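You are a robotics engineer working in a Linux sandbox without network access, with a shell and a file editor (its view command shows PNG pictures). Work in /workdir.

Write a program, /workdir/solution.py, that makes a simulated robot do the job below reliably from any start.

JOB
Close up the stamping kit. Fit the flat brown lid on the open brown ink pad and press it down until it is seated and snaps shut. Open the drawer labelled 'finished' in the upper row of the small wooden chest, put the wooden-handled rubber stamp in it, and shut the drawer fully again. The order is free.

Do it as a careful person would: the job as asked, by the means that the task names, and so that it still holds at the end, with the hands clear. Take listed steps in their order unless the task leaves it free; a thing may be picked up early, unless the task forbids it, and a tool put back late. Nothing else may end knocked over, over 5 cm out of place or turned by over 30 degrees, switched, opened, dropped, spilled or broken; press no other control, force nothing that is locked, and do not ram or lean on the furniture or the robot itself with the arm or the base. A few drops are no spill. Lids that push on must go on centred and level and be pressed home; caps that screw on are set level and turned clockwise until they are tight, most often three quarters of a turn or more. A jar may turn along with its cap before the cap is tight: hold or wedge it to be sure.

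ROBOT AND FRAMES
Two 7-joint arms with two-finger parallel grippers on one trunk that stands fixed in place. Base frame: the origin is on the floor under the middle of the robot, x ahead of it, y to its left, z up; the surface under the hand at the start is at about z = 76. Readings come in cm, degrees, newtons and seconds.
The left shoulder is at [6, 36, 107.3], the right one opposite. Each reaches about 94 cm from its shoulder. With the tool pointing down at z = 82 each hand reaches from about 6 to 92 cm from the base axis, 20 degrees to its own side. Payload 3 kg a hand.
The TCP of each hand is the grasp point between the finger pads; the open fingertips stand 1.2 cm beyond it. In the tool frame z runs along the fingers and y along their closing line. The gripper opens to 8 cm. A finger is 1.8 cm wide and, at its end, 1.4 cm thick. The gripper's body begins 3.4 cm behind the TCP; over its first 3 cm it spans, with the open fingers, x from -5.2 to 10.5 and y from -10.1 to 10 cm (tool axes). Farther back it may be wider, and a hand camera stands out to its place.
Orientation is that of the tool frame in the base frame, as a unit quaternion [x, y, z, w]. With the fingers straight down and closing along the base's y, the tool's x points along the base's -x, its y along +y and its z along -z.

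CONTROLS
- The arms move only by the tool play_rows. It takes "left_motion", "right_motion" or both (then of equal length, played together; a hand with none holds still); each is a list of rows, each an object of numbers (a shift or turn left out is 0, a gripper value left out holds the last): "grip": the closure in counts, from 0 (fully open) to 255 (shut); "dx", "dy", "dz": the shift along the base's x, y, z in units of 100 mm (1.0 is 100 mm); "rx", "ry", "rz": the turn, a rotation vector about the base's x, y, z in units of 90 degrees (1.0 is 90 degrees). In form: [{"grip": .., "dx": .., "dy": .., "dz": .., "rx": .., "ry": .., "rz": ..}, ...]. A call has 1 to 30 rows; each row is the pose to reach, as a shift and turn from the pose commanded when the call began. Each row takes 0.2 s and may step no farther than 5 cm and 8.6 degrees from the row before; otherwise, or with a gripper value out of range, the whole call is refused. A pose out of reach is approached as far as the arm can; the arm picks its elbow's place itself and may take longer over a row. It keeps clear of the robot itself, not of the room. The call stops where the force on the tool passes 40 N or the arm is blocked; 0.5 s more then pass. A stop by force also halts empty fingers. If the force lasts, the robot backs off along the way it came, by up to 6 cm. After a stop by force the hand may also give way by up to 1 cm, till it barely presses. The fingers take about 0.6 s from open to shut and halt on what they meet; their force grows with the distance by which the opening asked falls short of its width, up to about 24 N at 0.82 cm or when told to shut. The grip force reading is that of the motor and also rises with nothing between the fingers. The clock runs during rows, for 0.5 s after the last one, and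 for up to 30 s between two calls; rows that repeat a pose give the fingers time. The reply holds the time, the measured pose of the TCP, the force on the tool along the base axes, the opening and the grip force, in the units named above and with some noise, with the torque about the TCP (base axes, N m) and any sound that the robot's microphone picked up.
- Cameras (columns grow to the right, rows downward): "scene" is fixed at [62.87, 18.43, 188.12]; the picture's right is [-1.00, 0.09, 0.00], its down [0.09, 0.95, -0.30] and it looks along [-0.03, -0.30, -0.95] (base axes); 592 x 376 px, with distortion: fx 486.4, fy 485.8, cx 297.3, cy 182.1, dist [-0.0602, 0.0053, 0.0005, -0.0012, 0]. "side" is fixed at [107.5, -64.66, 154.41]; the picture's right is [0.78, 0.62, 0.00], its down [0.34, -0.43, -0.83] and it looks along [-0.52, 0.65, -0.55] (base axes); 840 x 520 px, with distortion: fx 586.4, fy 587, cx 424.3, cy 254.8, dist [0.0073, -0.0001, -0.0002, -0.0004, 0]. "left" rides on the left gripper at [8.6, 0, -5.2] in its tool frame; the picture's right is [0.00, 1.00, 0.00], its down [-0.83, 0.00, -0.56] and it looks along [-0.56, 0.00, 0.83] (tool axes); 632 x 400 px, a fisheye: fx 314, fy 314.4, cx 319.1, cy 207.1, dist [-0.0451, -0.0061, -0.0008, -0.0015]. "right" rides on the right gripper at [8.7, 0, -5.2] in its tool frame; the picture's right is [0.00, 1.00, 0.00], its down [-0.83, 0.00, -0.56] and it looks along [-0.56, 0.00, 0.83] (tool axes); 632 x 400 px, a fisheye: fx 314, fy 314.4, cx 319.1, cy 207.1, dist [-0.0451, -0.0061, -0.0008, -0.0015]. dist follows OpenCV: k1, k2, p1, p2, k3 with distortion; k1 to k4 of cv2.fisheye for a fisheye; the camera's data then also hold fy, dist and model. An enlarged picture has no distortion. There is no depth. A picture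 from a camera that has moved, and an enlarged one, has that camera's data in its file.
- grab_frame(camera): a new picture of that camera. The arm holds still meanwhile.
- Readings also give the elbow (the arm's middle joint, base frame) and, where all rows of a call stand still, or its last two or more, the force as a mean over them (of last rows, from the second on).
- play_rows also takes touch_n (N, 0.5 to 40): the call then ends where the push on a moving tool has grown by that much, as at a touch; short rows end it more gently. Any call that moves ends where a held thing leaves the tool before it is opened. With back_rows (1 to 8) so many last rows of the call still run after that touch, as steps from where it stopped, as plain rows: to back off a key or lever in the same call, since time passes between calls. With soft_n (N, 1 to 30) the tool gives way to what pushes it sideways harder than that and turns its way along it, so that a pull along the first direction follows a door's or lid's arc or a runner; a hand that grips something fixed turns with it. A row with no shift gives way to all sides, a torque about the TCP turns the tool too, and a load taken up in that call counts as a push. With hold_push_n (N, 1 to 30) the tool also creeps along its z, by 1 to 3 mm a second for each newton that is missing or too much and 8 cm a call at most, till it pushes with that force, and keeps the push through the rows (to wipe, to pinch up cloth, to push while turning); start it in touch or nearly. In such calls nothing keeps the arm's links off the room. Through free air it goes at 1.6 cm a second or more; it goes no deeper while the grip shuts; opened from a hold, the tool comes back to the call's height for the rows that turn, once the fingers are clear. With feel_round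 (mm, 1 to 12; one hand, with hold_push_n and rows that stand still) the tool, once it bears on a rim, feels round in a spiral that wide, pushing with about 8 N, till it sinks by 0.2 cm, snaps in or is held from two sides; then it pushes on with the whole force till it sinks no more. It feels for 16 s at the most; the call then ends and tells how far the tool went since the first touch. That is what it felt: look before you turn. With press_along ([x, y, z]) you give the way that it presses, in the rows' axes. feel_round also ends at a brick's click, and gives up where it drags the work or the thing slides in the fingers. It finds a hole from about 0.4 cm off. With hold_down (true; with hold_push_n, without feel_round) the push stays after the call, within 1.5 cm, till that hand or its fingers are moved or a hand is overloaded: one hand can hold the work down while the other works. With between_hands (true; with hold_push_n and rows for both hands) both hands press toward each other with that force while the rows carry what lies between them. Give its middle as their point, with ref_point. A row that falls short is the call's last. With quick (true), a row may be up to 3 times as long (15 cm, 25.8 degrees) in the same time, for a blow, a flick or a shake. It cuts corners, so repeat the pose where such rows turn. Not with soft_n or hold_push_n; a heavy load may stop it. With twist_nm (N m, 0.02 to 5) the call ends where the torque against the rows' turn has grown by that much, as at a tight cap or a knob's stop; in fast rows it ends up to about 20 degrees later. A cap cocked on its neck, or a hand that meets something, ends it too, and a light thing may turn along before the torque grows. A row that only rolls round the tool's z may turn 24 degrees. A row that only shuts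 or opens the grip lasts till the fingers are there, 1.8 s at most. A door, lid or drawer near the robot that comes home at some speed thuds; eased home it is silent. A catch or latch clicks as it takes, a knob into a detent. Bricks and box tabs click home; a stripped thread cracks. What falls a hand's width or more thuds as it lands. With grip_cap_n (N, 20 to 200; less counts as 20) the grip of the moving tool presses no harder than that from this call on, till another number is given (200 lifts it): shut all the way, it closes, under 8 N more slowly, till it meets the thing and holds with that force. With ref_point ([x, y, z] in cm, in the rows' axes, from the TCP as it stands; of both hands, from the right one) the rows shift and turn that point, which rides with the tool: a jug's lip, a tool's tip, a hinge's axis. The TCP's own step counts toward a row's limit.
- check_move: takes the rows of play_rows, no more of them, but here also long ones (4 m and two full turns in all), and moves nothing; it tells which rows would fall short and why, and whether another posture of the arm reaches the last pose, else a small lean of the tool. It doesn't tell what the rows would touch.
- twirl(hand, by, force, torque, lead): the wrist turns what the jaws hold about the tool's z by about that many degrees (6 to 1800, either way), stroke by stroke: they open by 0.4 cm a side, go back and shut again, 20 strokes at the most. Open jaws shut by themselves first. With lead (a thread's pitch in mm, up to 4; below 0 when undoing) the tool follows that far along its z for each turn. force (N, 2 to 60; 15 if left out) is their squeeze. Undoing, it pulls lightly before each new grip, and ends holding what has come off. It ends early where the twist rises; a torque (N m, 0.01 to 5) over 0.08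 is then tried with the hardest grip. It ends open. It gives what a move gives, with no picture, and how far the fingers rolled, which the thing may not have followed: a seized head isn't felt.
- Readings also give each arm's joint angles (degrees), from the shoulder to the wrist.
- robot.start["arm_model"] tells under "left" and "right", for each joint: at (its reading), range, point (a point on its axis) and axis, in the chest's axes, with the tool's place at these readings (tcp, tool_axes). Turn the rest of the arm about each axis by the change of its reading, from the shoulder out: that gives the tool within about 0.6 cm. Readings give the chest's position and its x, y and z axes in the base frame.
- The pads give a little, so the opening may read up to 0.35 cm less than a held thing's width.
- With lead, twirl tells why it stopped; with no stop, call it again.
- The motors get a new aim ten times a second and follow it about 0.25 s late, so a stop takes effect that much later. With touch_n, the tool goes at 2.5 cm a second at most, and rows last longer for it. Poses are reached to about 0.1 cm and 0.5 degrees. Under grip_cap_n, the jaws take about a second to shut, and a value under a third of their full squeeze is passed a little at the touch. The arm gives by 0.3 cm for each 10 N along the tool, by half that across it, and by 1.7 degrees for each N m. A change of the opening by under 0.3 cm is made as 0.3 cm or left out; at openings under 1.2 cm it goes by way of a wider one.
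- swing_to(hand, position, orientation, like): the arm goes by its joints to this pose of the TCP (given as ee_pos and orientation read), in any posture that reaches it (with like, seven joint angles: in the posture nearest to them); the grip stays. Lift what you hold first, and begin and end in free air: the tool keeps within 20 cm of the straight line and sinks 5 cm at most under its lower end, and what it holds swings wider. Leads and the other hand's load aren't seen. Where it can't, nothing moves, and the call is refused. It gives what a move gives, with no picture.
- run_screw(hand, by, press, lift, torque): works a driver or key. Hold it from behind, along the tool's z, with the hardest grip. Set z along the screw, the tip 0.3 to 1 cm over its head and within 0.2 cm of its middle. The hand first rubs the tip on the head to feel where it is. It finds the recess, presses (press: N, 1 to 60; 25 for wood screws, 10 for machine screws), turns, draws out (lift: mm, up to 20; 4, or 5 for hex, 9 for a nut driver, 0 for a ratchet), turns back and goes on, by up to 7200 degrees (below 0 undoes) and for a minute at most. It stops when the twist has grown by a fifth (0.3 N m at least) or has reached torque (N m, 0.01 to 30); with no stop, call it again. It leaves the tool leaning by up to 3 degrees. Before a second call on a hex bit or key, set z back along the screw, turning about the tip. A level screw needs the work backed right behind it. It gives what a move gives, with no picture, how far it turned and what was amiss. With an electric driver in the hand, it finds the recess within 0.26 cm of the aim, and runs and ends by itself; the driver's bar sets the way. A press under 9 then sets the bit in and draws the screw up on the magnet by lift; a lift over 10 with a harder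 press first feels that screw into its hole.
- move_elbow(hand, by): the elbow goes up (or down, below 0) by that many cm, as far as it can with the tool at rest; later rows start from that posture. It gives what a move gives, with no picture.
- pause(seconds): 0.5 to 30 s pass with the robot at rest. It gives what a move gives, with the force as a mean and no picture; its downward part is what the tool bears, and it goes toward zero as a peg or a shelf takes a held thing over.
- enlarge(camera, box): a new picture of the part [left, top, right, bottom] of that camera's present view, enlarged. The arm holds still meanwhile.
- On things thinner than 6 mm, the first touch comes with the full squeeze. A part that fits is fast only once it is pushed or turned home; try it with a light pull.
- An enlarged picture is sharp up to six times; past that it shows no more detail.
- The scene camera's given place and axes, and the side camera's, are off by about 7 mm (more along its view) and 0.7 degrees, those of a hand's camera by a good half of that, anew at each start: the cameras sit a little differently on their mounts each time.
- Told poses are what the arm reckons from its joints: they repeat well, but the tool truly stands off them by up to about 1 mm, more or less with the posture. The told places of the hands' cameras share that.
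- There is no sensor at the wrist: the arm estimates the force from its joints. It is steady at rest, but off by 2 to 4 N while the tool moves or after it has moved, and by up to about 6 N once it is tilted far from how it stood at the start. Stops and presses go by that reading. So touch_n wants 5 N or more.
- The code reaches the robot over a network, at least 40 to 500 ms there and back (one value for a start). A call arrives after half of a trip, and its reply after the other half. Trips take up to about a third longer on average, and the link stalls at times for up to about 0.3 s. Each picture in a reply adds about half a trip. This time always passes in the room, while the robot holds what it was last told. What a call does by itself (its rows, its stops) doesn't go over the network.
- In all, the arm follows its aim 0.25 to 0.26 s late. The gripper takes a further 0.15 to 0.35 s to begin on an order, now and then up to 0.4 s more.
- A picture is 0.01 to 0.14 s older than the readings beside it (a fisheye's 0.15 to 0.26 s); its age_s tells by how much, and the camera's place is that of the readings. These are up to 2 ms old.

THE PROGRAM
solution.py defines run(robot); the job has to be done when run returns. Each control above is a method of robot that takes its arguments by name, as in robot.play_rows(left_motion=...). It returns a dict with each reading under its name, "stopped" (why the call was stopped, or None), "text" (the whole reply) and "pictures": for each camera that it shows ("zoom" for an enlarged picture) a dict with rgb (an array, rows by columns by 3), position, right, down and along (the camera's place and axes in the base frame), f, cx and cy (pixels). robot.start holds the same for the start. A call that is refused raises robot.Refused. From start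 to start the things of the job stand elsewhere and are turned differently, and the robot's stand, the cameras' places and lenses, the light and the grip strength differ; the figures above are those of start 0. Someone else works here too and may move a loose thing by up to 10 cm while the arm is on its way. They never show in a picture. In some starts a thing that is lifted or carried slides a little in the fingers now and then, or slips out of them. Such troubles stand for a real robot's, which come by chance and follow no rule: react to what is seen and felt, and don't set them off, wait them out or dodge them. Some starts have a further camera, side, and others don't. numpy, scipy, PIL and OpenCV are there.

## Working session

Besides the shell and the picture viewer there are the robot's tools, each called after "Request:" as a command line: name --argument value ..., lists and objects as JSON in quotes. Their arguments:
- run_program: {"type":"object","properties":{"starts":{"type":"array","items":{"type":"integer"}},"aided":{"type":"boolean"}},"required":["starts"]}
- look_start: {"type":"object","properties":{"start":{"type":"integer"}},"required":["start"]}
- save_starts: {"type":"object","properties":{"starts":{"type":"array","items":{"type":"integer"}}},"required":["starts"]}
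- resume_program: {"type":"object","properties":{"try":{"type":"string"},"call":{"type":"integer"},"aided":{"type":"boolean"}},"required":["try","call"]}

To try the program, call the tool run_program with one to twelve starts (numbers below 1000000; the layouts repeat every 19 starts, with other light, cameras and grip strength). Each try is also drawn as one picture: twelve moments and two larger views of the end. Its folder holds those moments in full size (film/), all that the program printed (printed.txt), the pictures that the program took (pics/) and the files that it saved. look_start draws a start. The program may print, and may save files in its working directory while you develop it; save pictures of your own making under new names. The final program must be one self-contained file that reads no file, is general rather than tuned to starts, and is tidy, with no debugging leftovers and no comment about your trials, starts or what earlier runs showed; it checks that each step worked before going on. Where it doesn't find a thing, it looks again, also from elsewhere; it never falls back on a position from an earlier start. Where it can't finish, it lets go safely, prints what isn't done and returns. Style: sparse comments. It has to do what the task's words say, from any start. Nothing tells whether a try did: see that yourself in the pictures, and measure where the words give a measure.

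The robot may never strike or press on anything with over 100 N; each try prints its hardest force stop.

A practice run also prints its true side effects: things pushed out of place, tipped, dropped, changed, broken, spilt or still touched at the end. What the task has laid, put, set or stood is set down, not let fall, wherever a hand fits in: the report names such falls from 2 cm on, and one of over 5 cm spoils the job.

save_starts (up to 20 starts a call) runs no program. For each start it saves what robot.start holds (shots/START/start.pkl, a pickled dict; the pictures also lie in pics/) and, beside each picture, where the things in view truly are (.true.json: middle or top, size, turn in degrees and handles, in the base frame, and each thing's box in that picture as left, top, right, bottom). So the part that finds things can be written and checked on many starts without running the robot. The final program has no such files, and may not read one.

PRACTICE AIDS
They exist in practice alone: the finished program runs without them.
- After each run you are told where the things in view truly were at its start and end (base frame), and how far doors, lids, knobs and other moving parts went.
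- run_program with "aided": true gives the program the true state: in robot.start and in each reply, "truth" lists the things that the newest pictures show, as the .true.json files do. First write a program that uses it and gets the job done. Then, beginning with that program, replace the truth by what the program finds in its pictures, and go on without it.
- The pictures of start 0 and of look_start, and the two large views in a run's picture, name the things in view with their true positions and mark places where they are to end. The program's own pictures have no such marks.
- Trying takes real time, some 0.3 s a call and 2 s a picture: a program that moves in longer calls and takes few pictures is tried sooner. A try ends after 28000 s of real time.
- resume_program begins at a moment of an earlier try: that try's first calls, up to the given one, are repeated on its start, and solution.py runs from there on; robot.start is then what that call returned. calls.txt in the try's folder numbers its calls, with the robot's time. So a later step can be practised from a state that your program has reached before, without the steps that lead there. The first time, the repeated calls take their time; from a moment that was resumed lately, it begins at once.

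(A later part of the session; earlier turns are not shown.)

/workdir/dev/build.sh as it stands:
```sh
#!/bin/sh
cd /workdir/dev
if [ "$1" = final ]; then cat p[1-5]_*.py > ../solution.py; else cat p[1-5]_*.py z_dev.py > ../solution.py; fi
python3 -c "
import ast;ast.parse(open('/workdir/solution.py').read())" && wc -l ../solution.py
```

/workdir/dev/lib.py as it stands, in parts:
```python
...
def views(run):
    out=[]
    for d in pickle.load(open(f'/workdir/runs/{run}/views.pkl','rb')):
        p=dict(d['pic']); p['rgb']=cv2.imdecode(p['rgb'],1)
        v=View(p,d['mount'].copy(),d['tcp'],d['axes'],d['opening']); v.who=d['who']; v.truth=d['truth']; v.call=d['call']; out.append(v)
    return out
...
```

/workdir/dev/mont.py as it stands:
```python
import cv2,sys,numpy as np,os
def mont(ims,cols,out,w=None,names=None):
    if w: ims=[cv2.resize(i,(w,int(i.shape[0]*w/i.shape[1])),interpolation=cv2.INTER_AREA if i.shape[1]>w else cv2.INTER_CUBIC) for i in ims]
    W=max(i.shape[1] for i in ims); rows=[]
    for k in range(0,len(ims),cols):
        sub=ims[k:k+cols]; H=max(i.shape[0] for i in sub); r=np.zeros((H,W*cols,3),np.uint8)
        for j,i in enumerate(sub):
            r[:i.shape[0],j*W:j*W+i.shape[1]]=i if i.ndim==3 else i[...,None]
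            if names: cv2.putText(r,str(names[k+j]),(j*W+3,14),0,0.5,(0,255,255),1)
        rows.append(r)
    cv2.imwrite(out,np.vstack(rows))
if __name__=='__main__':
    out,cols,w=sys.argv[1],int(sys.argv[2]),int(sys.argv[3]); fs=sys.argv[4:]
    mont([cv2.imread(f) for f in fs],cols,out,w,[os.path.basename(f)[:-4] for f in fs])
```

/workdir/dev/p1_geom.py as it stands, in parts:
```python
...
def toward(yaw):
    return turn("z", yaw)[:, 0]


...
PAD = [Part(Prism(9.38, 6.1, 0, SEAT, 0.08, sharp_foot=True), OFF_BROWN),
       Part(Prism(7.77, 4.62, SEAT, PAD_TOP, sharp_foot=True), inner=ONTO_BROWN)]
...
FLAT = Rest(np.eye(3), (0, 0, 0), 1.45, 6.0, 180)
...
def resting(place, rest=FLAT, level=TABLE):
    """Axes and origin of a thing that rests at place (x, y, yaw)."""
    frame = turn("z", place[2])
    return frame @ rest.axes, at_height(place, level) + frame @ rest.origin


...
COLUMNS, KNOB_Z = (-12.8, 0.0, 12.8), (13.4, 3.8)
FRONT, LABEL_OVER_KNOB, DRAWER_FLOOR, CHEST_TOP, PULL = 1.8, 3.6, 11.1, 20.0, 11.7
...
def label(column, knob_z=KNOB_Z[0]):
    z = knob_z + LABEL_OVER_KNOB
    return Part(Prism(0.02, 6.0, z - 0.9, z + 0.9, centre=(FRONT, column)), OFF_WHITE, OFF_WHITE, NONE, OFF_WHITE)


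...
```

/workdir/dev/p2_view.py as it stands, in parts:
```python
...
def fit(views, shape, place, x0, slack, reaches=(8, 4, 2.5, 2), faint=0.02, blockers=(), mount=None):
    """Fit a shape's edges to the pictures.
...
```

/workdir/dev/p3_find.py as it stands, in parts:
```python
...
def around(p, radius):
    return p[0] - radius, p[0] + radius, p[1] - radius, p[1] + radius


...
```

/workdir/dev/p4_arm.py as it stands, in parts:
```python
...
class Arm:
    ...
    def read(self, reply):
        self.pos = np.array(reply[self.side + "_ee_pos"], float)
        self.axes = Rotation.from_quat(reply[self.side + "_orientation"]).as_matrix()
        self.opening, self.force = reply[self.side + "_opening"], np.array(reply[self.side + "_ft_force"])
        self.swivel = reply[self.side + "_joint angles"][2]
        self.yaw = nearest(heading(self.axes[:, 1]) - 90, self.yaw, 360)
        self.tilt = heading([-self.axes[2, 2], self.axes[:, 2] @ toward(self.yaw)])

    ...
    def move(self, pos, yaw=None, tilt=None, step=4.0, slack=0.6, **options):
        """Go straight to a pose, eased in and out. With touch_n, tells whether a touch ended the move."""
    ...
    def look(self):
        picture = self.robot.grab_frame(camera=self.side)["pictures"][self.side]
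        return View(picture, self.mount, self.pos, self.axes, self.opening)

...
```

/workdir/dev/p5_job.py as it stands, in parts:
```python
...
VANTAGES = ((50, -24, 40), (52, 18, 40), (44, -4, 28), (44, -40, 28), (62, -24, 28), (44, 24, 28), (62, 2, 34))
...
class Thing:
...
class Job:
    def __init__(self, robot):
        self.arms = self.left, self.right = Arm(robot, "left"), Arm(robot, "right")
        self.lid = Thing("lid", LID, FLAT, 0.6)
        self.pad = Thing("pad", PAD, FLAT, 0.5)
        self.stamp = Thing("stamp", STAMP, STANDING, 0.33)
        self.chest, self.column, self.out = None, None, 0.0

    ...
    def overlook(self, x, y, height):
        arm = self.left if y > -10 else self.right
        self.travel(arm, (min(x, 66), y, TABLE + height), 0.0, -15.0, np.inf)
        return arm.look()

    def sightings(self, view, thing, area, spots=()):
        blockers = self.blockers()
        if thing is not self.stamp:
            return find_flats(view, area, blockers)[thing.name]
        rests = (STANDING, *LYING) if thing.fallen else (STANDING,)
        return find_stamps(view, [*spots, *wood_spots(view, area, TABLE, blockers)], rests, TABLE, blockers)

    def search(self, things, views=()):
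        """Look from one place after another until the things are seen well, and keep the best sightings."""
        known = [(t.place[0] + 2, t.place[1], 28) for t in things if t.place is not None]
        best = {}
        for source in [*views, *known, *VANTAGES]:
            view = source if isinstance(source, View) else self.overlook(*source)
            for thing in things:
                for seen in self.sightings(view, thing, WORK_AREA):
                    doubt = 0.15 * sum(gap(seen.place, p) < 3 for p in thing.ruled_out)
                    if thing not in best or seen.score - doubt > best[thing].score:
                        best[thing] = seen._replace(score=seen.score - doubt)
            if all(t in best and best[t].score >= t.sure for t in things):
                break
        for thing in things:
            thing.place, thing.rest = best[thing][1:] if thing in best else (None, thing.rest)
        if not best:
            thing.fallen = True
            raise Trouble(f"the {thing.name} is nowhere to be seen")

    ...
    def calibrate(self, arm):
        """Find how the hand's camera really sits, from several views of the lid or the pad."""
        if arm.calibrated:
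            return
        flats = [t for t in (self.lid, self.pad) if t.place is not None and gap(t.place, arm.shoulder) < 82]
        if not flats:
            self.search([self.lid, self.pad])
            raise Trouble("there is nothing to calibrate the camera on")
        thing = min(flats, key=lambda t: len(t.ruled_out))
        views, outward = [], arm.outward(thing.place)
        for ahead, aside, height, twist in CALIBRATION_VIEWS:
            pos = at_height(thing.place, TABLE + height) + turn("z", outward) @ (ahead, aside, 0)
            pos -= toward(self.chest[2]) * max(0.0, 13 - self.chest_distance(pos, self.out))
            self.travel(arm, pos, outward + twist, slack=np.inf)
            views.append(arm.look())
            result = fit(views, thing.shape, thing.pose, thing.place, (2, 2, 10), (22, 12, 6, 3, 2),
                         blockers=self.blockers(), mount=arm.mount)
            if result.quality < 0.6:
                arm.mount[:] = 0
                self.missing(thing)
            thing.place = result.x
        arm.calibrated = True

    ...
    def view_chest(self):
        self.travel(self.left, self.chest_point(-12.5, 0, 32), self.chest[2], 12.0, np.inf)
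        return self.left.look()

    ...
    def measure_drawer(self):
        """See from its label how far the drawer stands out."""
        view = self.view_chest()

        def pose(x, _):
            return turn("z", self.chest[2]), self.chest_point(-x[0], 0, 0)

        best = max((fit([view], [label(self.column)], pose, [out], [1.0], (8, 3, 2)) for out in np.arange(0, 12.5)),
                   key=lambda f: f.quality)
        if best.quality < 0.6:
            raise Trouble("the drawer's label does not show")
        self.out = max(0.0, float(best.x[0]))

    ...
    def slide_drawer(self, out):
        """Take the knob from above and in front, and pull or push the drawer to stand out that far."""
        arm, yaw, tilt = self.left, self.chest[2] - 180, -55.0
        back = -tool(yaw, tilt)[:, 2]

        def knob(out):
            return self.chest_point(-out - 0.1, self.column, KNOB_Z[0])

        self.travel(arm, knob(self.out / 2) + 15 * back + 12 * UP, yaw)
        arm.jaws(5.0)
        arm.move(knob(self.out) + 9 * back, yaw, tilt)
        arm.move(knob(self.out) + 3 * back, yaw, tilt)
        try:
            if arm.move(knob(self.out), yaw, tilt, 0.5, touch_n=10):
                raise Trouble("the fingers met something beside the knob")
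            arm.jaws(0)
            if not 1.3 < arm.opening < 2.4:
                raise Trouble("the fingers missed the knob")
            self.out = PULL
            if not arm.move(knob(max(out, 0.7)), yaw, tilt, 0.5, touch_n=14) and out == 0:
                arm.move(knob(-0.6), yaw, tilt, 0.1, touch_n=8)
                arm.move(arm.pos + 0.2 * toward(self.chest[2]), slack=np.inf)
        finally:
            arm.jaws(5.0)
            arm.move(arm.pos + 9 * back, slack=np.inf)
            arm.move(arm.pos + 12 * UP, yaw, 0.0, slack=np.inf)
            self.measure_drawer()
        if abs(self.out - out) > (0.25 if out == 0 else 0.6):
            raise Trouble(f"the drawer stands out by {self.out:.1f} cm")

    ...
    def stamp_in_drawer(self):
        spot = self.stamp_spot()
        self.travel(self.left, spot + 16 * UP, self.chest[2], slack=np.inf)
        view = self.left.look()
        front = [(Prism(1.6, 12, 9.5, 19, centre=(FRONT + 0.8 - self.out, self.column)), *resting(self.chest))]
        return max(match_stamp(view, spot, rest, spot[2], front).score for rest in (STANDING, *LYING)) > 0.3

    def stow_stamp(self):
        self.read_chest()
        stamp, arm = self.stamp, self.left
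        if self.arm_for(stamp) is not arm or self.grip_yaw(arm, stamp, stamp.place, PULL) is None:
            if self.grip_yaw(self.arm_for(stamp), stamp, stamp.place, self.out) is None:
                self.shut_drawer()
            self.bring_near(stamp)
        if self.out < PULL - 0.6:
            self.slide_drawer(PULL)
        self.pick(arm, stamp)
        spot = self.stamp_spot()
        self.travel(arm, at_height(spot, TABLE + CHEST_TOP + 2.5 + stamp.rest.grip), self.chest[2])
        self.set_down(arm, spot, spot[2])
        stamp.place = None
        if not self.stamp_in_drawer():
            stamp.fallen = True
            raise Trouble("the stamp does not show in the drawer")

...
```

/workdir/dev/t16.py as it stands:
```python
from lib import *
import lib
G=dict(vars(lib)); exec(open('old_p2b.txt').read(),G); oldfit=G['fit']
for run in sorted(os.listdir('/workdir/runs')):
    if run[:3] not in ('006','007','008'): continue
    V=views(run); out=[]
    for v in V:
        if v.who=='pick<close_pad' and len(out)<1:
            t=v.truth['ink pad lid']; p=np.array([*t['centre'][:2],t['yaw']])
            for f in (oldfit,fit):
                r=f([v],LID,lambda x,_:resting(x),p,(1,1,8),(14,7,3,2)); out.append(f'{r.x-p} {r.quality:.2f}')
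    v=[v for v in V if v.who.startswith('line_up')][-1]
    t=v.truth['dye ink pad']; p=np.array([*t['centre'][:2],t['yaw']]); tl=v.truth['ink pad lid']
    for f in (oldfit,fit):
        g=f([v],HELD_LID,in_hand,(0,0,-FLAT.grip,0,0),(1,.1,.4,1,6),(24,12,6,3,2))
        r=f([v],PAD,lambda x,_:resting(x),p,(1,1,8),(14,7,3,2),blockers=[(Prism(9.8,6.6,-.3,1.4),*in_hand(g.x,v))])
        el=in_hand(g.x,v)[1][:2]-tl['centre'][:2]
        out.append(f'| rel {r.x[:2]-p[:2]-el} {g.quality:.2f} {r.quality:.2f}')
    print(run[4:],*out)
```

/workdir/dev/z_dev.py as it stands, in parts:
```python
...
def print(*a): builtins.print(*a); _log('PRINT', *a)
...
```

```bash
cd /workdir/dev; sed -i "s/^    v=\[v for v in V if v.who.startswith('line_up')\]\[-1\]/    if not any(v.who.startswith('line_up') for v in V): continue\n&/" t16.py; python3 t16.py
```

```text
start2 | rel [-0.   -0.01] 0.93 0.98 | rel [-0.   -0.01] 0.95 0.99
start3 | rel [41.47 -8.23] 0.99 0.97 | rel [41.47 -8.23] 1.00 0.98
start4 | rel [-0.04  0.08] 0.96 1.00 | rel [-0.04  0.08] 0.96 1.00
start5 | rel [-0.05 -0.03] 0.94 0.98 | rel [-0.04 -0.03] 1.00 0.99
start6 | rel [-0.   -0.07] 0.88 1.00 | rel [-0.   -0.07] 0.90 1.00
start7 | rel [-0.03  0.09] 0.99 0.98 | rel [-0.03  0.09] 0.99 0.99
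start10 [-0.11 -0.07 -0.15] 0.99 [-0.11 -0.07 -0.16] 1.00 | rel [-0.06 -0.09] 0.92 0.91 | rel [-0.06 -0.09] 0.93 0.94
start11 [0.04 0.21 0.04] 0.93 [0.04 0.2  0.05] 0.93 | rel [0.07 0.09] 0.78 1.00 | rel [0.07 0.09] 0.86 1.00
start12 [-0.1   0.09 -0.17] 0.99 [-0.1   0.08 -0.18] 1.00 | rel [ 0.02 -0.  ] 0.98 0.97 | rel [ 0.03 -0.  ] 0.98 0.98
start13 [ 0.06 -0.04 -0.19] 0.59 [ 0.08 -0.03 -0.02] 0.93 | rel [ 0.02 -0.03] 0.92 0.90 | rel [ 0.02 -0.03] 0.96 0.91
start14 [-0.08 -0.08 -0.13] 1.00 [-0.08 -0.08 -0.13] 1.00 | rel [0.01 0.04] 0.93 1.00 | rel [0.02 0.04] 0.95 1.00
start15 [-0.14  0.02 -0.22] 0.99 [-0.13  0.01 -0.23] 1.00 | rel [0.07 0.01] 0.85 1.00 | rel [0.07 0.01] 0.92 1.00
start16 [0.11 0.05 0.18] 0.99 [0.11 0.05 0.17] 1.00 | rel [ 0.03 -0.03] 0.97 0.99 | rel [ 0.03 -0.03] 0.97 0.99
start17 [-0.13  0.09  0.19] 0.97 [-0.13  0.08  0.19] 1.00 | rel [-0.04 -0.1 ] 0.86 0.89 | rel [-0.04 -0.1 ] 0.89 0.92
start18 [ 0.   -0.06 -0.29] 0.99 [ 0.   -0.06 -0.3 ] 1.00 | rel [ 0.05 -0.04] 0.97 0.96 | rel [ 0.05 -0.03] 0.99 0.99
start8 [ 0.07 -0.   -0.07] 0.98 [ 0.07 -0.01 -0.07] 0.99 | rel [0.06 0.02] 0.94 0.96 | rel [0.06 0.01] 0.97 0.98
start9 [-0.06 -0.03 -0.13] 0.99 [-0.06 -0.03 -0.14] 1.00 | rel [-0.04 -0.07] 1.00 0.99 | rel [-0.04 -0.07] 1.00 0.99
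```

```bash
cd /workdir/dev; python3 - <<'E'
s=open('p5_job.py').read()
def rep(a,b):
    global s
    assert s.count(a)==1,(a,s.count(a)); s=s.replace(a,b)
rep('Thing("pad", PAD, FLAT, 0.5)','Thing("pad", PAD, FLAT, 0.35)')
rep('''        best = {}
        for source in [*views, *known, *VANTAGES]:
            view = source if isinstance(source, View) else self.overlook(*source)
            for thing in things:
''','''        best, unsure = {}, things
        for source in [*views[::-1], *known, *VANTAGES]:
            view = source if isinstance(source, View) else self.overlook(*source)
            for thing in unsure:
''')
rep('''            if all(t in best and best[t].score >= t.sure for t in things):
                break
''','''            unsure = [t for t in things if t not in best or best[t].score < t.sure]
            if not unsure:
                break
''')
rep('''            views.append(arm.look())
            result = fit(views, thing.shape, thing.pose, thing.place, (2, 2, 10), (22, 12, 6, 3, 2),
                         blockers=self.blockers(), mount=arm.mount)
            if result.quality < 0.6:
''','''            views.append(arm.look())
            if len(views) == 1:
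                thing.place = next((s.place for s in self.sightings(views[0], thing, around(thing.place, 18))), thing.place)
            result = fit(views, thing.shape, thing.pose, thing.place, (2, 2, 10), (22, 12, 6, 3, 2),
                         blockers=self.blockers(), mount=arm.mount)
            if result.quality < 0.55:
''')
rep('''        """See from its label how far the drawer stands out."""
        view = self.view_chest()

''','''        """See how far the drawer's label stands out from those of the other columns."""
        view = self.view_chest()
        others = [label(c, z) for c in COLUMNS if c != self.column for z in KNOB_Z]
        chest = fit([view], others, lambda x, _: resting(x), self.chest, (0.3, 0.3, 0.5), (8, 3, 2))
        if chest.quality > 0.6:
            self.chest = chest.x

''')
rep('''                arm.move(knob(-0.6), yaw, tilt, 0.1, touch_n=8)
                arm.move(arm.pos + 0.2 * toward(self.chest[2]), slack=np.inf)
''','''                arm.move(knob(-0.35), yaw, tilt, 0.12, touch_n=14)
''')
rep('''        stamp, arm = self.stamp, self.left
''','''        stamp, arm = self.stamp, self.left
        if stamp.fallen and self.out > PULL - 0.6 and self.stamp_in_drawer():
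            return
''')
open('p5_job.py','w').write(s)
E
./build.sh
```

```text
1065 ../solution.py
```

Request:
run_program --starts '[13,100,101,102,103,104,105,106,107,108,109,110]' --aided true

```text
start 13: the program ran to its end; ended at 221 s after 98 calls; force stops 0; side effects: none; picture: runs/009_start13/film.png
truly, at the start (base frame, cm): dye ink pad middle [46.1, 6.3, 76.6], turned 170.0 degrees; finished drawer middle [85.1, 8.7, 89.1], slid to 0.0 (shut 0.0, open 12.0); rubber stamp middle [53.2, -20.5, 78.9], turned -171.0 degrees
truly, at the end (base frame, cm): dye ink pad middle [46.1, 6.3, 76.6], turned 170.0 degrees; finished drawer middle [85.1, 8.7, 89.1], slid to 0.0 (shut 0.0, open 12.0); rubber stamp middle [84.2, 8.8, 90.1], turned -90.0 degrees
truly, parts that move: finished drawer slides from 0 (shut) to 120 (open) mm: 0 at the start, 0 to 115 on the way, 0 at the end; circles drawer slides from 0 (shut) to 120 (open) mm: 0 at the start, 0 to 0.2 on the way, 0.2 at the end; magnets drawer slides from 0 (shut) to 120 (open) mm: 0 at the start, 0 to 0.1 on the way, 0.1 at the end; domes drawer slides from 0 (shut) to 120 (open) mm: 0 at the start, 0 to 0 on the way, 0 at the end; rings drawer slides from 0 (shut) to 120 (open) mm: 0 at the start, 0 to 0.2 on the way, 0.2 at the end; caps drawer slides from 0 (shut) to 120 (open) mm: 0 at the start, 0 to 0 on the way, 0 at the end

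start 100: the program ran to its end; ended at 222 s after 99 calls; force stops 0; side effects: none; picture: runs/009_start100/film.png
truly, at the start (base frame, cm): dye ink pad middle [41.0, -7.1, 76.6], turned 75.0 degrees; finished drawer middle [80.1, 8.7, 89.1], slid to 0.0 (shut 0.0, open 12.0); rubber stamp middle [40.5, -20.9, 78.9], turned -90.0 degrees; finished drawer tray top [81.4, 8.7, 87.1], turned -90.0 degrees
truly, at the end (base frame, cm): dye ink pad middle [41.1, -7.1, 76.6], turned 75.0 degrees; finished drawer middle [80.1, 8.8, 89.1], slid to -0.0 (shut 0.0, open 12.0); rubber stamp middle [79.2, 8.9, 90.1], turned -86.0 degrees
truly, parts that move: finished drawer slides from 0 (shut) to 120 (open) mm: 0 at the start, 0 to 117.2 on the way, -0 at the end; circles drawer slides from 0 (shut) to 120 (open) mm: 0 at the start, 0 to 0 on the way, 0 at the end; rings drawer slides from 0 (shut) to 120 (open) mm: 0 at the start, 0 to 0 on the way, 0 at the end; magnets drawer slides from 0 (shut) to 120 (open) mm: 0 at the start, 0 to 0.3 on the way, 0.3 at the end; domes drawer slides from 0 (shut) to 120 (open) mm: 0 at the start, 0 to 0 on the way, 0 at the end; caps drawer slides from 0 (shut) to 120 (open) mm: 0 at the start, 0 to 0 on the way, 0 at the end

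start 101: the program ran to its end; ended at 546 s after 245 calls; force stops 0; side effects: none; picture: runs/009_start101/film.png
truly, at the start (base frame, cm): dye ink pad middle [46.7, 12.2, 76.6], turned -163.0 degrees; finished drawer middle [85.1, 13.7, 89.1], slid to 0.0 (shut 0.0, open 12.0); rubber stamp middle [48.1, -18.4, 78.9], turned 135.0 degrees
truly, at the end (base frame, cm): dye ink pad middle [46.7, 12.2, 76.6], turned -163.0 degrees; finished drawer middle [85.2, 13.6, 89.1], slid to 0.04 (shut 0.0, open 12.0); rubber stamp middle [84.0, 13.5, 90.1], turned -95.0 degrees
truly, parts that move: finished drawer slides from 0 (shut) to 120 (open) mm: 0 at the start, 0 to 117.4 on the way, 0.4 at the end; circles drawer slides from 0 (shut) to 120 (open) mm: 0 at the start, 0 to 0 on the way, 0 at the end; magnets drawer slides from 0 (shut) to 120 (open) mm: 0 at the start, 0 to 0 on the way, 0 at the end; domes drawer slides from 0 (shut) to 120 (open) mm: 0 at the start, 0 to 0 on the way, 0 at the end; rings drawer slides from 0 (shut) to 120 (open) mm: 0 at the start, 0 to 0.1 on the way, 0.1 at the end; caps drawer slides from 0 (shut) to 120 (open) mm: 0 at the start, 0 to 0.1 on the way, 0.1 at the end
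closing the ink pad: the lid slipped out of the fingers
closing the ink pad: the pad is nowhere to be seen
closing the ink pad: the pad is nowhere to be seen
closing the ink pad: the pad is nowhere to be seen
closing the ink pad: the pad is nowhere to be seen
closing the ink pad: the pad is nowhere to be seen
closing the ink pad: the pad is nowhere to be seen
closing the ink pad: the pad is nowhere to be seen
NOT DONE: closing the ink pad

start 102: the program ran to its end; ended at 221 s after 96 calls; force stops 0; side effects: none; picture: runs/009_start102/film.png
truly, at the start (base frame, cm): dye ink pad middle [55.8, -8.9, 76.6], turned 116.0 degrees; finished drawer middle [90.1, 3.7, 89.1], slid to 0.0 (shut 0.0, open 12.0); rubber stamp middle [44.6, -25.8, 78.9], turned 158.0 degrees
truly, at the end (base frame, cm): dye ink pad middle [55.8, -9.0, 76.6], turned 116.0 degrees; finished drawer middle [90.3, 3.6, 89.1], slid to -0.0 (shut 0.0, open 12.0); rubber stamp middle [89.2, 3.6, 90.1], turned -90.0 degrees
truly, parts that move: finished drawer slides from 0 (shut) to 120 (open) mm: 0 at the start, 0 to 118 on the way, -0 at the end; magnets drawer slides from 0 (shut) to 120 (open) mm: 0 at the start, 0 to 0 on the way, 0 at the end; circles drawer slides from 0 (shut) to 120 (open) mm: 0 at the start, 0 to 0 on the way, 0 at the end; domes drawer slides from 0 (shut) to 120 (open) mm: 0 at the start, 0 to 0 on the way, 0 at the end; rings drawer slides from 0 (shut) to 120 (open) mm: 0 at the start, 0 to 0 on the way, 0 at the end; caps drawer slides from 0 (shut) to 120 (open) mm: 0 at the start, 0 to 0 on the way, 0 at the end

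start 103: the program ran to its end; ended at 246 s after 101 calls; force stops 0; side effects: none; picture: runs/009_start103/film.png
truly, at the start (base frame, cm): dye ink pad middle [47.1, -14.4, 76.6], turned -140.0 degrees; finished drawer middle [85.1, 3.7, 89.1], slid to 0.0 (shut 0.0, open 12.0); rubber stamp middle [57.2, -6.6, 78.9], turned 114.0 degrees; circles drawer middle [85.1, 16.5, 89.1], slid to 0.0 (shut 0.0, open 12.0)
truly, at the end (base frame, cm): dye ink pad middle [47.2, -14.4, 76.6], turned -141.0 degrees; finished drawer middle [85.2, 3.7, 89.1], slid to 0.0 (shut 0.0, open 12.0); rubber stamp middle [84.3, 3.7, 90.1], turned 98.0 degrees
truly, parts that move: finished drawer slides from 0 (shut) to 120 (open) mm: 0 at the start, 0 to 117.4 on the way, 0 at the end; circles drawer slides from 0 (shut) to 120 (open) mm: 0 at the start, 0 to 0 on the way, 0 at the end; rings drawer slides from 0 (shut) to 120 (open) mm: 0 at the start, 0 to 0.1 on the way, 0.1 at the end; magnets drawer slides from 0 (shut) to 120 (open) mm: 0 at the start, 0 to 0 on the way, 0 at the end; domes drawer slides from 0 (shut) to 120 (open) mm: 0 at the start, 0 to 0 on the way, 0 at the end; caps drawer slides from 0 (shut) to 120 (open) mm: 0 at the start, 0 to 0 on the way, 0 at the end

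start 104: the program ran to its end; ended at 219 s after 98 calls; force stops 0; side effects: none; picture: runs/009_start104/film.png
truly, at the start (base frame, cm): dye ink pad middle [47.2, -16.4, 76.6], turned 92.0 degrees; finished drawer middle [85.1, 13.7, 89.1], slid to 0.0 (shut 0.0, open 12.0); rubber stamp middle [41.0, -1.1, 78.9], turned 66.0 degrees
truly, at the end (base frame, cm): dye ink pad middle [47.2, -16.4, 76.6], turned 92.0 degrees; finished drawer middle [85.4, 13.4, 89.1], slid to 0.02 (shut 0.0, open 12.0); rubber stamp middle [84.5, 13.3, 90.1], turned 90.0 degrees
truly, parts that move: finished drawer slides from 0 (shut) to 120 (open) mm: 0 at the start, 0 to 118.5 on the way, 0.2 at the end; circles drawer slides from 0 (shut) to 120 (open) mm: 0 at the start, 0 to 0 on the way, 0 at the end; magnets drawer slides from 0 (shut) to 120 (open) mm: 0 at the start, 0 to 0.1 on the way, 0 at the end; domes drawer slides from 0 (shut) to 120 (open) mm: 0 at the start, 0 to 0 on the way, 0 at the end; rings drawer slides from 0 (shut) to 120 (open) mm: 0 at the start, 0 to 0.3 on the way, 0.3 at the end; caps drawer slides from 0 (shut) to 120 (open) mm: 0 at the start, 0 to 0.5 on the way, 0.5 at the end

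start 105: the program ran to its end; ended at 225 s after 98 calls; force stops 0; side effects: none; picture: runs/009_start105/film.png
truly, at the start (base frame, cm): dye ink pad middle [44.5, -12.5, 76.6], turned 26.0 degrees; finished drawer middle [85.1, 13.7, 89.1], slid to 0.0 (shut 0.0, open 12.0); rubber stamp middle [52.8, 0.7, 78.9], turned -120.0 degrees; finished drawer tray top [86.4, 13.7, 87.1], turned -90.0 degrees
truly, at the end (base frame, cm): dye ink pad middle [44.6, -12.6, 76.6], turned 26.0 degrees; finished drawer middle [85.2, 13.6, 89.1], slid to -0.0 (shut 0.0, open 12.0); rubber stamp middle [84.3, 13.6, 90.1], turned -90.0 degrees
truly, parts that move: finished drawer slides from 0 (shut) to 120 (open) mm: 0 at the start, 0 to 117.6 on the way, -0 at the end; circles drawer slides from 0 (shut) to 120 (open) mm: 0 at the start, 0 to 0 on the way, 0 at the end; magnets drawer slides from 0 (shut) to 120 (open) mm: 0 at the start, 0 to 0 on the way, 0 at the end; domes drawer slides from 0 (shut) to 120 (open) mm: 0 at the start, 0 to 0 on the way, 0 at the end; rings drawer slides from 0 (shut) to 120 (open) mm: 0 at the start, 0 to 0 on the way, 0 at the end; caps drawer slides from 0 (shut) to 120 (open) mm: 0 at the start, 0 to 0 on the way, 0 at the end

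start 106: the program ran to its end; ended at 218 s after 107 calls; force stops 0; side effects: none; picture: runs/009_start106/film.png
truly, at the start (base frame, cm): dye ink pad middle [36.0, 1.6, 76.6], turned 167.0 degrees; finished drawer middle [80.1, 8.7, 89.1], slid to 0.0 (shut 0.0, open 12.0); rubber stamp middle [39.9, -14.6, 78.9], turned -1.0 degrees
truly, at the end (base frame, cm): dye ink pad middle [36.0, 1.5, 76.6], turned 167.0 degrees; finished drawer middle [80.3, 8.6, 89.1], slid to -0.0 (shut 0.0, open 12.0); rubber stamp middle [79.1, 8.5, 90.1], turned 88.0 degrees
truly, parts that move: finished drawer slides from 0 (shut) to 120 (open) mm: 0 at the start, 0 to 117.2 on the way, -0 at the end; circles drawer slides from 0 (shut) to 120 (open) mm: 0 at the start, 0 to 0 on the way, 0 at the end; rings drawer slides from 0 (shut) to 120 (open) mm: 0 at the start, 0 to 0.3 on the way, 0.3 at the end; magnets drawer slides from 0 (shut) to 120 (open) mm: 0 at the start, 0 to 0 on the way, 0 at the end; domes drawer slides from 0 (shut) to 120 (open) mm: 0 at the start, 0 to 0 on the way, 0 at the end; caps drawer slides from 0 (shut) to 120 (open) mm: 0 at the start, 0 to 0.1 on the way, 0.1 at the end
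putting the stamp in the drawer: the stamp is no longer between the fingers

start 107: the program ran to its end; ended at 319 s after 141 calls; force stops 0; side effects: none; picture: runs/009_start107/film.png
truly, at the start (base frame, cm): dye ink pad middle [54.8, -8.1, 76.6], turned -79.0 degrees; finished drawer middle [85.1, 3.7, 89.1], slid to 0.0 (shut 0.0, open 12.0); rubber stamp middle [56.5, -38.0, 78.9], turned 39.0 degrees
truly, at the end (base frame, cm): dye ink pad middle [54.9, -8.2, 76.6], turned -79.0 degrees; finished drawer middle [85.1, 3.7, 89.1], slid to -0.0 (shut 0.0, open 12.0); rubber stamp middle [84.2, 3.7, 90.1], turned 91.0 degrees
truly, parts that move: finished drawer slides from 0 (shut) to 120 (open) mm: 0 at the start, 0 to 116.6 on the way, -0 at the end; circles drawer slides from 0 (shut) to 120 (open) mm: 0 at the start, 0 to 0 on the way, 0 at the end; rings drawer slides from 0 (shut) to 120 (open) mm: 0 at the start, 0 to 0 on the way, 0 at the end; magnets drawer slides from 0 (shut) to 120 (open) mm: 0 at the start, 0 to 0 on the way, 0 at the end; domes drawer slides from 0 (shut) to 120 (open) mm: 0 at the start, 0 to 0 on the way, 0 at the end; caps drawer slides from 0 (shut) to 120 (open) mm: 0 at the start, 0 to 0 on the way, 0 at the end; punch lever turns from 0 (shut) to 14 (open) degrees: -0 at the start, -0 to -0 on the way, -0 at the end; lighter safety switch slides from 0 (shut) to 5 (open) mm: 0 at the start, 0 to 0 on the way, 0 at the end
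putting the stamp in the drawer: the stamp is no longer between the fingers

start 108: the program ran to its end; ended at 212 s after 97 calls; force stops 0; side effects: none; picture: runs/009_start108/film.png
truly, at the start (base frame, cm): dye ink pad middle [46.1, 6.3, 76.6], turned 170.0 degrees; finished drawer middle [85.1, 8.7, 89.1], slid to 0.0 (shut 0.0, open 12.0); rubber stamp middle [53.2, -20.5, 78.9], turned -171.0 degrees
truly, at the end (base frame, cm): dye ink pad middle [46.1, 6.3, 76.6], turned 170.0 degrees; finished drawer middle [85.2, 8.6, 89.1], slid to 0.0 (shut 0.0, open 12.0); rubber stamp middle [84.2, 8.5, 90.1], turned -85.0 degrees
truly, parts that move: finished drawer slides from 0 (shut) to 120 (open) mm: 0 at the start, 0 to 117.1 on the way, 0 at the end; circles drawer slides from 0 (shut) to 120 (open) mm: 0 at the start, 0 to 0 on the way, 0 at the end; magnets drawer slides from 0 (shut) to 120 (open) mm: 0 at the start, 0 to 0 on the way, 0 at the end; domes drawer slides from 0 (shut) to 120 (open) mm: 0 at the start, 0 to 0 on the way, 0 at the end; rings drawer slides from 0 (shut) to 120 (open) mm: 0 at the start, 0 to 0.1 on the way, 0.1 at the end; caps drawer slides from 0 (shut) to 120 (open) mm: 0 at the start, 0 to 0.1 on the way, 0.1 at the end

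start 109: the program ran to its end; ended at 218 s after 99 calls; force stops 0; side effects: none; picture: runs/009_start109/film.png
truly, at the start (base frame, cm): dye ink pad middle [41.2, -20.8, 76.6], turned -115.0 degrees; finished drawer middle [85.1, 3.7, 89.1], slid to 0.0 (shut 0.0, open 12.0); rubber stamp middle [50.6, -25.4, 78.9], turned 141.0 degrees
truly, at the end (base frame, cm): dye ink pad middle [41.1, -20.9, 76.6], turned -116.0 degrees; finished drawer middle [85.4, 3.5, 89.1], slid to -0.0 (shut 0.0, open 12.0); rubber stamp middle [90.7, 5.1, 90.1], turned -83.0 degrees
truly, parts that move: finished drawer slides from 0 (shut) to 120 (open) mm: 0 at the start, 0 to 117.7 on the way, -0 at the end; circles drawer slides from 0 (shut) to 120 (open) mm: 0 at the start, 0 to 0 on the way, 0 at the end; rings drawer slides from 0 (shut) to 120 (open) mm: 0 at the start, 0 to 0.2 on the way, 0.2 at the end; magnets drawer slides from 0 (shut) to 120 (open) mm: 0 at the start, 0 to 0 on the way, 0 at the end; domes drawer slides from 0 (shut) to 120 (open) mm: 0 at the start, 0 to 0 on the way, 0 at the end; caps drawer slides from 0 (shut) to 120 (open) mm: 0 at the start, 0 to 0.2 on the way, 0.2 at the end

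start 110: the program ran to its end; ended at 315 s after 162 calls; force stops 0; side effects: none; picture: runs/009_start110/film.png
truly, at the start (base frame, cm): dye ink pad middle [47.1, -8.1, 76.6], turned 26.0 degrees; finished drawer middle [80.1, 3.7, 89.1], slid to 0.0 (shut 0.0, open 12.0); rubber stamp middle [46.9, -21.1, 78.9], turned -87.0 degrees
truly, at the end (base frame, cm): dye ink pad middle [47.1, -8.1, 76.6], turned 26.0 degrees; finished drawer middle [80.3, 3.5, 89.1], slid to 0.0 (shut 0.0, open 12.0); rubber stamp middle [49.7, 3.8, 77.7], turned -49.0 degrees
truly, parts that move: finished drawer slides from 0 (shut) to 120 (open) mm: 0 at the start, 0 to 117.6 on the way, 0 at the end; circles drawer slides from 0 (shut) to 120 (open) mm: 0 at the start, 0 to 0 on the way, 0 at the end; rings drawer slides from 0 (shut) to 120 (open) mm: 0 at the start, 0 to 0.4 on the way, 0.4 at the end; magnets drawer slides from 0 (shut) to 120 (open) mm: 0 at the start, 0 to 0 on the way, 0 at the end; domes drawer slides from 0 (shut) to 120 (open) mm: 0 at the start, 0 to 0 on the way, 0 at the end; caps drawer slides from 0 (shut) to 120 (open) mm: 0 at the start, 0 to 0.2 on the way, 0.2 at the end
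putting the stamp in the drawer: the stamp slipped out of the fingers
closing the ink pad: the fingers met something beside the lid
closing the ink pad: the fingers met something beside the lid
closing the ink pad: the fingers met something beside the lid
closing the ink pad: the fingers met something beside the lid
closing the ink pad: the fingers met something beside the lid
closing the ink pad: the fingers met something beside the lid
closing the ink pad: the fingers met something beside the lid
closing the ink pad: the fingers met something beside the lid
NOT DONE: closing the ink pad
```

```bash
cd /workdir/runs; grep -n -B8 -A12 "lid slipped" 009_start101/log.txt | cut -c1-170; echo; grep -n -B6 -A10 "stamp slipped" 009_start110/log.txt | cut -c1-170; echo; grep -n "set_down\|release\|match_stamp\|shut_drawer" 009_start109/log.txt | cut -c1-130,160-260
```

```text
127-#91 t203 press_on<close_pad l [46.92 12.17 78.77] yaw 16.8 z [0. 0.] F [0.6 0.7 1. ] op 5.95 29.9 q [18, 22, 10, 141, -13, 18, 57] {'touch_n': 6} row 7 (left hand): T
128-#92 t205 press_on<close_pad l [46.76 12.24 81.14] yaw 16.8 z [ 0.01 -0.  ] F [ 0.4  0.4 -0.6] op 5.95 29.8 q [16, 18, 12, 142, -11, 20, 55]   
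129-#93 t207 travel<line_up l [46.74 12.25 84.93] yaw 16.8 z [0. 0.] F [ 0.  -0.5 -1.4] op 5.95 29.4 q [15, 12, 15, 143, -7, 26, 52]   
130-#94 t208 travel<line_up l [50.94 13.45 88.02] yaw 17.1 z [ 0. -0.] F [-0.4  0.4 -0.2] op 5.95 29.0 q [12, 11, 14, 137, -5, 32, 47]   
131-#95 grab_frame line_up<close_pad view 20
132-      fit line_up<close_pad [-0.23 -0.07 -1.96  0.04  0.11] q 0.95 0.0s
133-      fit refit<line_up [46.69 12.13 17.07] q 1.00 0.0s
134-#96 t210 travel<press_on l [47.05 12.27 88.02] yaw 16.8 z [0.01 0.  ] F [ 1.6  1.1 -0.5] op 3.36 0.1 q [14, 7, 16, 143, -4, 30, 50]  row 4 (left hand): the held thing
135:PRINT closing the ink pad: the lid slipped out of the fingers
136-#97 t212 jaws<let_go l [47.04 12.26 88.02] yaw 16.8 z [0. 0.] F [ 0.9  1.1 -0.2] op 7.03 0.2 q [14, 7, 16, 143, -4, 30, 50]   
137-#98 t214 jaws<let_go r [ 36.02 -53.96 120.03] yaw -0.1 z [-0. -0.] F [ 1.4  0.1 -1.4] op 7.01 0.1 q [3, -43, -24, 134, -16, 86, -14]   
138-#99 t215 travel<inspect l [46.61 12.12 85.46] yaw 17.2 z [0. 0.] F [0.8 0.4 0.9] op 7.03 0.0 q [15, 11, 15, 143, -7, 27, 53]   
139-#100 grab_frame inspect<close_pad view 21
140-      fit refit<inspect [46.89 12.11 15.5 ] q 0.48 0.0s
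141-      find_flats refit<inspect lid 0.64[48.19 12.63 15.  ]w6.0 pad none 0.2s
142-#101 t218 travel<overlook l [ 48.77  12.15 104.01] yaw -0.1 z [-0.26 -0.  ] F [ 0.1  0.6 -1.1] op 7.03 0.0 q [10, 0, 17, 122, 7, 72, 23]   
143-#102 grab_frame overlook<search view 22
144-      find_flats sightings<search lid 0.49[47.75 12.5   7.5 ]w6.0 pad none 1.1s
145-#103 t222 park<travel l [ 35.96  53.99 120.02] yaw -0.1 z [0.   0.01] F [ 1.3 -0.6 -0.2] op 7.03 0.0 q [-9, -40, -16, 135, -10, 84, -20]   
146-#104 t226 travel<overlook r [ 49.98 -23.93 115.95] yaw 0.2 z [-0.26  0.  ] F [ 1.4 -1.7  0.8] op 7.01 0.0 q [17, -10, -3, 114, 3, 90, 13]   
147-#105 grab_frame overlook<search view 23

65-      find_stamps sightings<refit 0.69[ 46.84 -21.22   0.  ]w2.45 0.63[ 46.8 -21.3   4. ]w2.45 0.26[ 44.14 -10.61  32.  ]w2.45 0.5s
66-      fit refit<pick [ 46.75 -21.25   2.74] q 0.79 0.0s
67-#44 t94 pick<stow_stamp l [ 46.76 -21.33  81.23] yaw 3.0 z [-0. -0.] F [-1.1 -1.  -1.1] op 5.01 0.1 q [42, 48, 16, 88, -16, 46, 66] {'touch_n': 7}  
68-#45 t96 jaws<pick l [ 46.76 -21.33  81.24] yaw 3.0 z [-0. -0.] F [-0.9 -1.  -1.1] op 2.24 37.2 q [42, 48, 16, 88, -16, 46, 66]   
69-#46 t98 pick<stow_stamp l [ 46.79 -21.25  89.33] yaw 3.0 z [0.   0.01] F [-2.9  0.4 -0.9] op 2.24 37.3 q [41, 40, 17, 89, -14, 54, 65]   
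70-#47 t100 travel<stow_stamp l [ 46.8  -21.26 102.58] yaw 3.0 z [ 0. -0.] F [-1.8  2.  -1.8] op 0.0 26.6 q [40, 31, 19, 83, -10, 67, 63]  row 6 (left hand): the held thi
71:PRINT putting the stamp in the drawer: the stamp slipped out of the fingers
72-#48 t102 jaws<let_go l [ 46.79 -21.26 102.55] yaw 2.9 z [ 0. -0.] F [-1.8  2.  -2.1] op 6.97 0.1 q [40, 31, 19, 83, -10, 67, 63]   
73-#49 t103 jaws<let_go r [ 35.98 -53.94 119.99] yaw 0.2 z [-0.    0.01] F [ 0.  -2.1  0.9] op 7.0 0.0 q [-7, -40, -17, 135, -11, 84, -20]   
74-#50 t106 travel<stamp_in_drawer l [ 67.41   3.45 103.12] yaw -0.1 z [0. 0.] F [-1.9 -0.1 -0.9] op 6.97 0.0 q [18, 29, 12, 85, -6, 67, 31]   
75-#51 grab_frame stamp_in_drawer<stow_stamp view 14
76-      match_stamp stamp_in_drawer<stow_stamp 0.32[66.21  1.4   0.  ]w2.45 0.1s
77-      match_stamp stamp_in_drawer<stow_stamp 0.30[ 66.41   1.6  252.  ]w5.0 0.1s
78-      match_stamp stamp_in_drawer<stow_stamp 0.27[ 68.01   2.   180.  ]w3.5 0.1s
79-#52 t112 travel<slide_drawer l [ 57.15   3.41 108.28] yaw -135.1 z [-0. -0.] F [ 0.3  2.  -1.5] op 6.97 0.1 q [3, 11, 31, 104, -6, 66, -98]   
80-#53 t115 travel<slide_drawer l [ 53.68   3.37 109.99] yaw -180.2 z [ 0. -0.] F [0.9 0.5 0.4] op 6.97 0.0 q [1, 5, 35, 109, -3, 67, -144]   
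81-#54 t116 jaws<slide_drawer l [ 53.69   3.41 109.98] yaw -180.1 z [ 0. -0.] F [0.7 0.4 0.3] op 4.96 0.0 q [1, 5, 35, 109, -3, 67, -144]   

75:#51 t115 set_down<stow_stamp l [72.43  3.54 93.66] yaw 0.2 z [-0. -0.] F [ 0.4 -0.2  0.5] op 2.23 44.9 q [25, 42, 2, 76, -1, 62
76:#52 t116 set_down<stow_stamp l [72.45  3.54 93.25] yaw 0.2 z [-0. -0.] F [0.3 1.2 0.9] op 2.23 45.4 q [25, 43, 2, 76, -1, 62, 2
77:#53 t119 set_down<stow_stamp l [72.42  3.51 92.45] yaw 0.3 z [-0.  0.] F [ 1.3 -0.1  1.4] op 2.21 45.2 q [25, 43, 2, 76, -2, 61left hand): TOUCH 
78:#54 t121 jaws<release l [72.42  3.51 92.45] yaw 0.3 z [-0.  0.] F [1.1 0.1 1.4] op 3.42 0.0 q [25, 43, 2, 76, -2, 61, 27]   
79:#55 t123 set_down<stow_stamp l [ 72.36   3.53 100.4 ] yaw 0.3 z [-0.   -0.01] F [0.6 1.1 0.8] op 3.42 0.0 q [25, 39, 2, 72, -1,
82:      match_stamp stamp_in_drawer<stow_stamp 0.74[72.42  3.42  4.  ]w2.45 0.1s
83:      match_stamp stamp_in_drawer<stow_stamp 0.59[ 71.62   3.35 180.  ]w5.0 0.1s
84:      match_stamp stamp_in_drawer<stow_stamp 0.52[70.54  3.56 -4.  ]w3.5 0.1s
88:#61 t138 slide_drawer<shut_drawer l [57.73  3.6  94.49] yaw -180.0 z [0.82 0.  ] F [0.7 0.5 2.4] op 5.01 0.0 q [19, 14, 16, 127
89:#62 t139 slide_drawer<shut_drawer l [62.67  3.68 91.16] yaw -180.1 z [ 0.82 -0.  ] F [1.8 1.2 1.1] op 5.01 0.0 q [18, 24, 15, 1
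90:#63 t142 slide_drawer<shut_drawer l [65.17  3.51 89.39] yaw -180.0 z [ 0.82 -0.  ] F [0.6 0.  1.9] op 5.01 0.1 q [17, 29, 14, 1: 10}  
92:#65 t149 slide_drawer<shut_drawer l [75.65  3.59 89.33] yaw -180.3 z [ 0.82 -0.01] F [0.2 3.3 1.1] op 1.89 45.4 q [15, 42, 12, : 14}  
93:#66 t150 slide_drawer<shut_drawer l [76.07  3.59 89.35] yaw -180.2 z [0.82 0.  ] F [-0.3  4.9  1.5] op 1.89 45.0 q [15, 43, 12,': 14}  
94:#67 t153 slide_drawer<shut_drawer l [77.07  3.4  89.34] yaw -179.9 z [0.82 0.  ] F [-3.1  2.3  1.2] op 1.89 44.9 q [15, 44, 12,': 14}  thud
96:#69 t157 slide_drawer<shut_drawer l [69.68  3.41 94.74] yaw -180.2 z [ 0.82 -0.01] F [ 2.7 -0.1  2. ] op 4.98 0.0 q [16, 28, 13
97:#70 t160 slide_drawer<shut_drawer l [ 69.7    3.4  106.66] yaw -180.0 z [-0.    0.01] F [-0.9  1.8  0.4] op 4.98 0.2 q [2, 37, 
130:#94 t207 jaws<release l [ 41.02 -20.96  78.78] yaw -115.5 z [0. 0.] F [1.3 0.9 1.8] op 6.92 0.1 q [39, 47, 22, 97, -25, 41, -4
```

```bash
cd /workdir/dev; cat > t17.py <<'E'
from lib import *
def show(v): 
    im=v.rgb[...,::-1]; return np.clip(im*(220/np.percentile(im,98)),0,255).astype(np.uint8)
ims=[]
for run,whos in (('009_start101',('inspect<close_pad','overlook<search')),('009_start110',('stamp_in_drawer','inspect<pick')),('009_start109',('stamp_in_drawer','view_chest<measure'))):
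    V=views(run)
    for k,w in enumerate(whos):
        c=[(i,v) for i,v in enumerate(V) if v.who.startswith(w)]
        i,v=c[-1] if not(run.endswith('101') and k==1) else c[0]
        print(run,w,[j for j,_ in c][:8],{n:{a:b for a,b in t.items() if a in('centre','yaw','tilt')} for n,t in v.truth.items() if n in('ink pad lid','rubber stamp','dye ink pad')})
        ims.append(show(v))
cv2.imwrite('/workdir/tmp/a.png',np.vstack([np.hstack(ims[i:i+2]) for i in (0,2,4)]))
E
python3 t17.py
```

```text
009_start101 inspect<close_pad [16, 21] {'dye ink pad': {'centre': [46.7, 12.2, 76.6], 'yaw': -163.0, 'tilt': 0}, 'rubber stamp': {'centre': [84.0, 13.5, 90.1], 'yaw': -95.0, 'tilt': 0}, 'ink pad lid': {'centre': [48.1, 12.7, 77.5], 'yaw': 16.0, 'tilt': 5}}
009_start101 overlook<search [22, 23, 24, 25, 26, 27, 28, 29] {'dye ink pad': {'centre': [46.7, 12.2, 76.6], 'yaw': -163.0, 'tilt': 0}, 'rubber stamp': {'centre': [84.0, 13.5, 90.1], 'yaw': -95.0, 'tilt': 0}, 'ink pad lid': {'centre': [48.1, 12.7, 77.5], 'yaw': 16.0, 'tilt': 5}}
009_start110 stamp_in_drawer [14] {'dye ink pad': {'centre': [47.1, -8.1, 76.6], 'yaw': 26.0, 'tilt': 0}, 'rubber stamp': {'centre': [50.5, 4.2, 78.0], 'yaw': -52.0, 'tilt': 84}, 'ink pad lid': {'centre': [55.3, 5.1, 76.5], 'yaw': -91.0, 'tilt': 0}}
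009_start110 inspect<pick [12, 17, 20, 23, 26, 29, 32, 35] {'dye ink pad': {'centre': [47.1, -8.1, 76.6], 'yaw': 26.0, 'tilt': 0}, 'rubber stamp': {'centre': [50.1, 4.1, 77.9], 'yaw': -50.0, 'tilt': 87}, 'ink pad lid': {'centre': [55.7, 5.0, 76.5], 'yaw': -91.0, 'tilt': 0}}
009_start109 stamp_in_drawer [14] {'dye ink pad': {'centre': [41.2, -20.8, 76.6], 'yaw': -115.0, 'tilt': 0}, 'rubber stamp': {'centre': [72.5, 3.5, 90.1], 'yaw': -83.0, 'tilt': 0}, 'ink pad lid': {'centre': [60.0, 5.0, 76.5], 'yaw': -90.0, 'tilt': 0}}
009_start109 view_chest<measure [11, 15] {'dye ink pad': {'centre': [41.2, -20.8, 76.6], 'yaw': -115.0, 'tilt': 0}, 'rubber stamp': {'centre': [90.7, 5.1, 90.1], 'yaw': -83.0, 'tilt': 0}, 'ink pad lid': {'centre': [60.0, 5.0, 76.5], 'yaw': -90.0, 'tilt': 0}}
```

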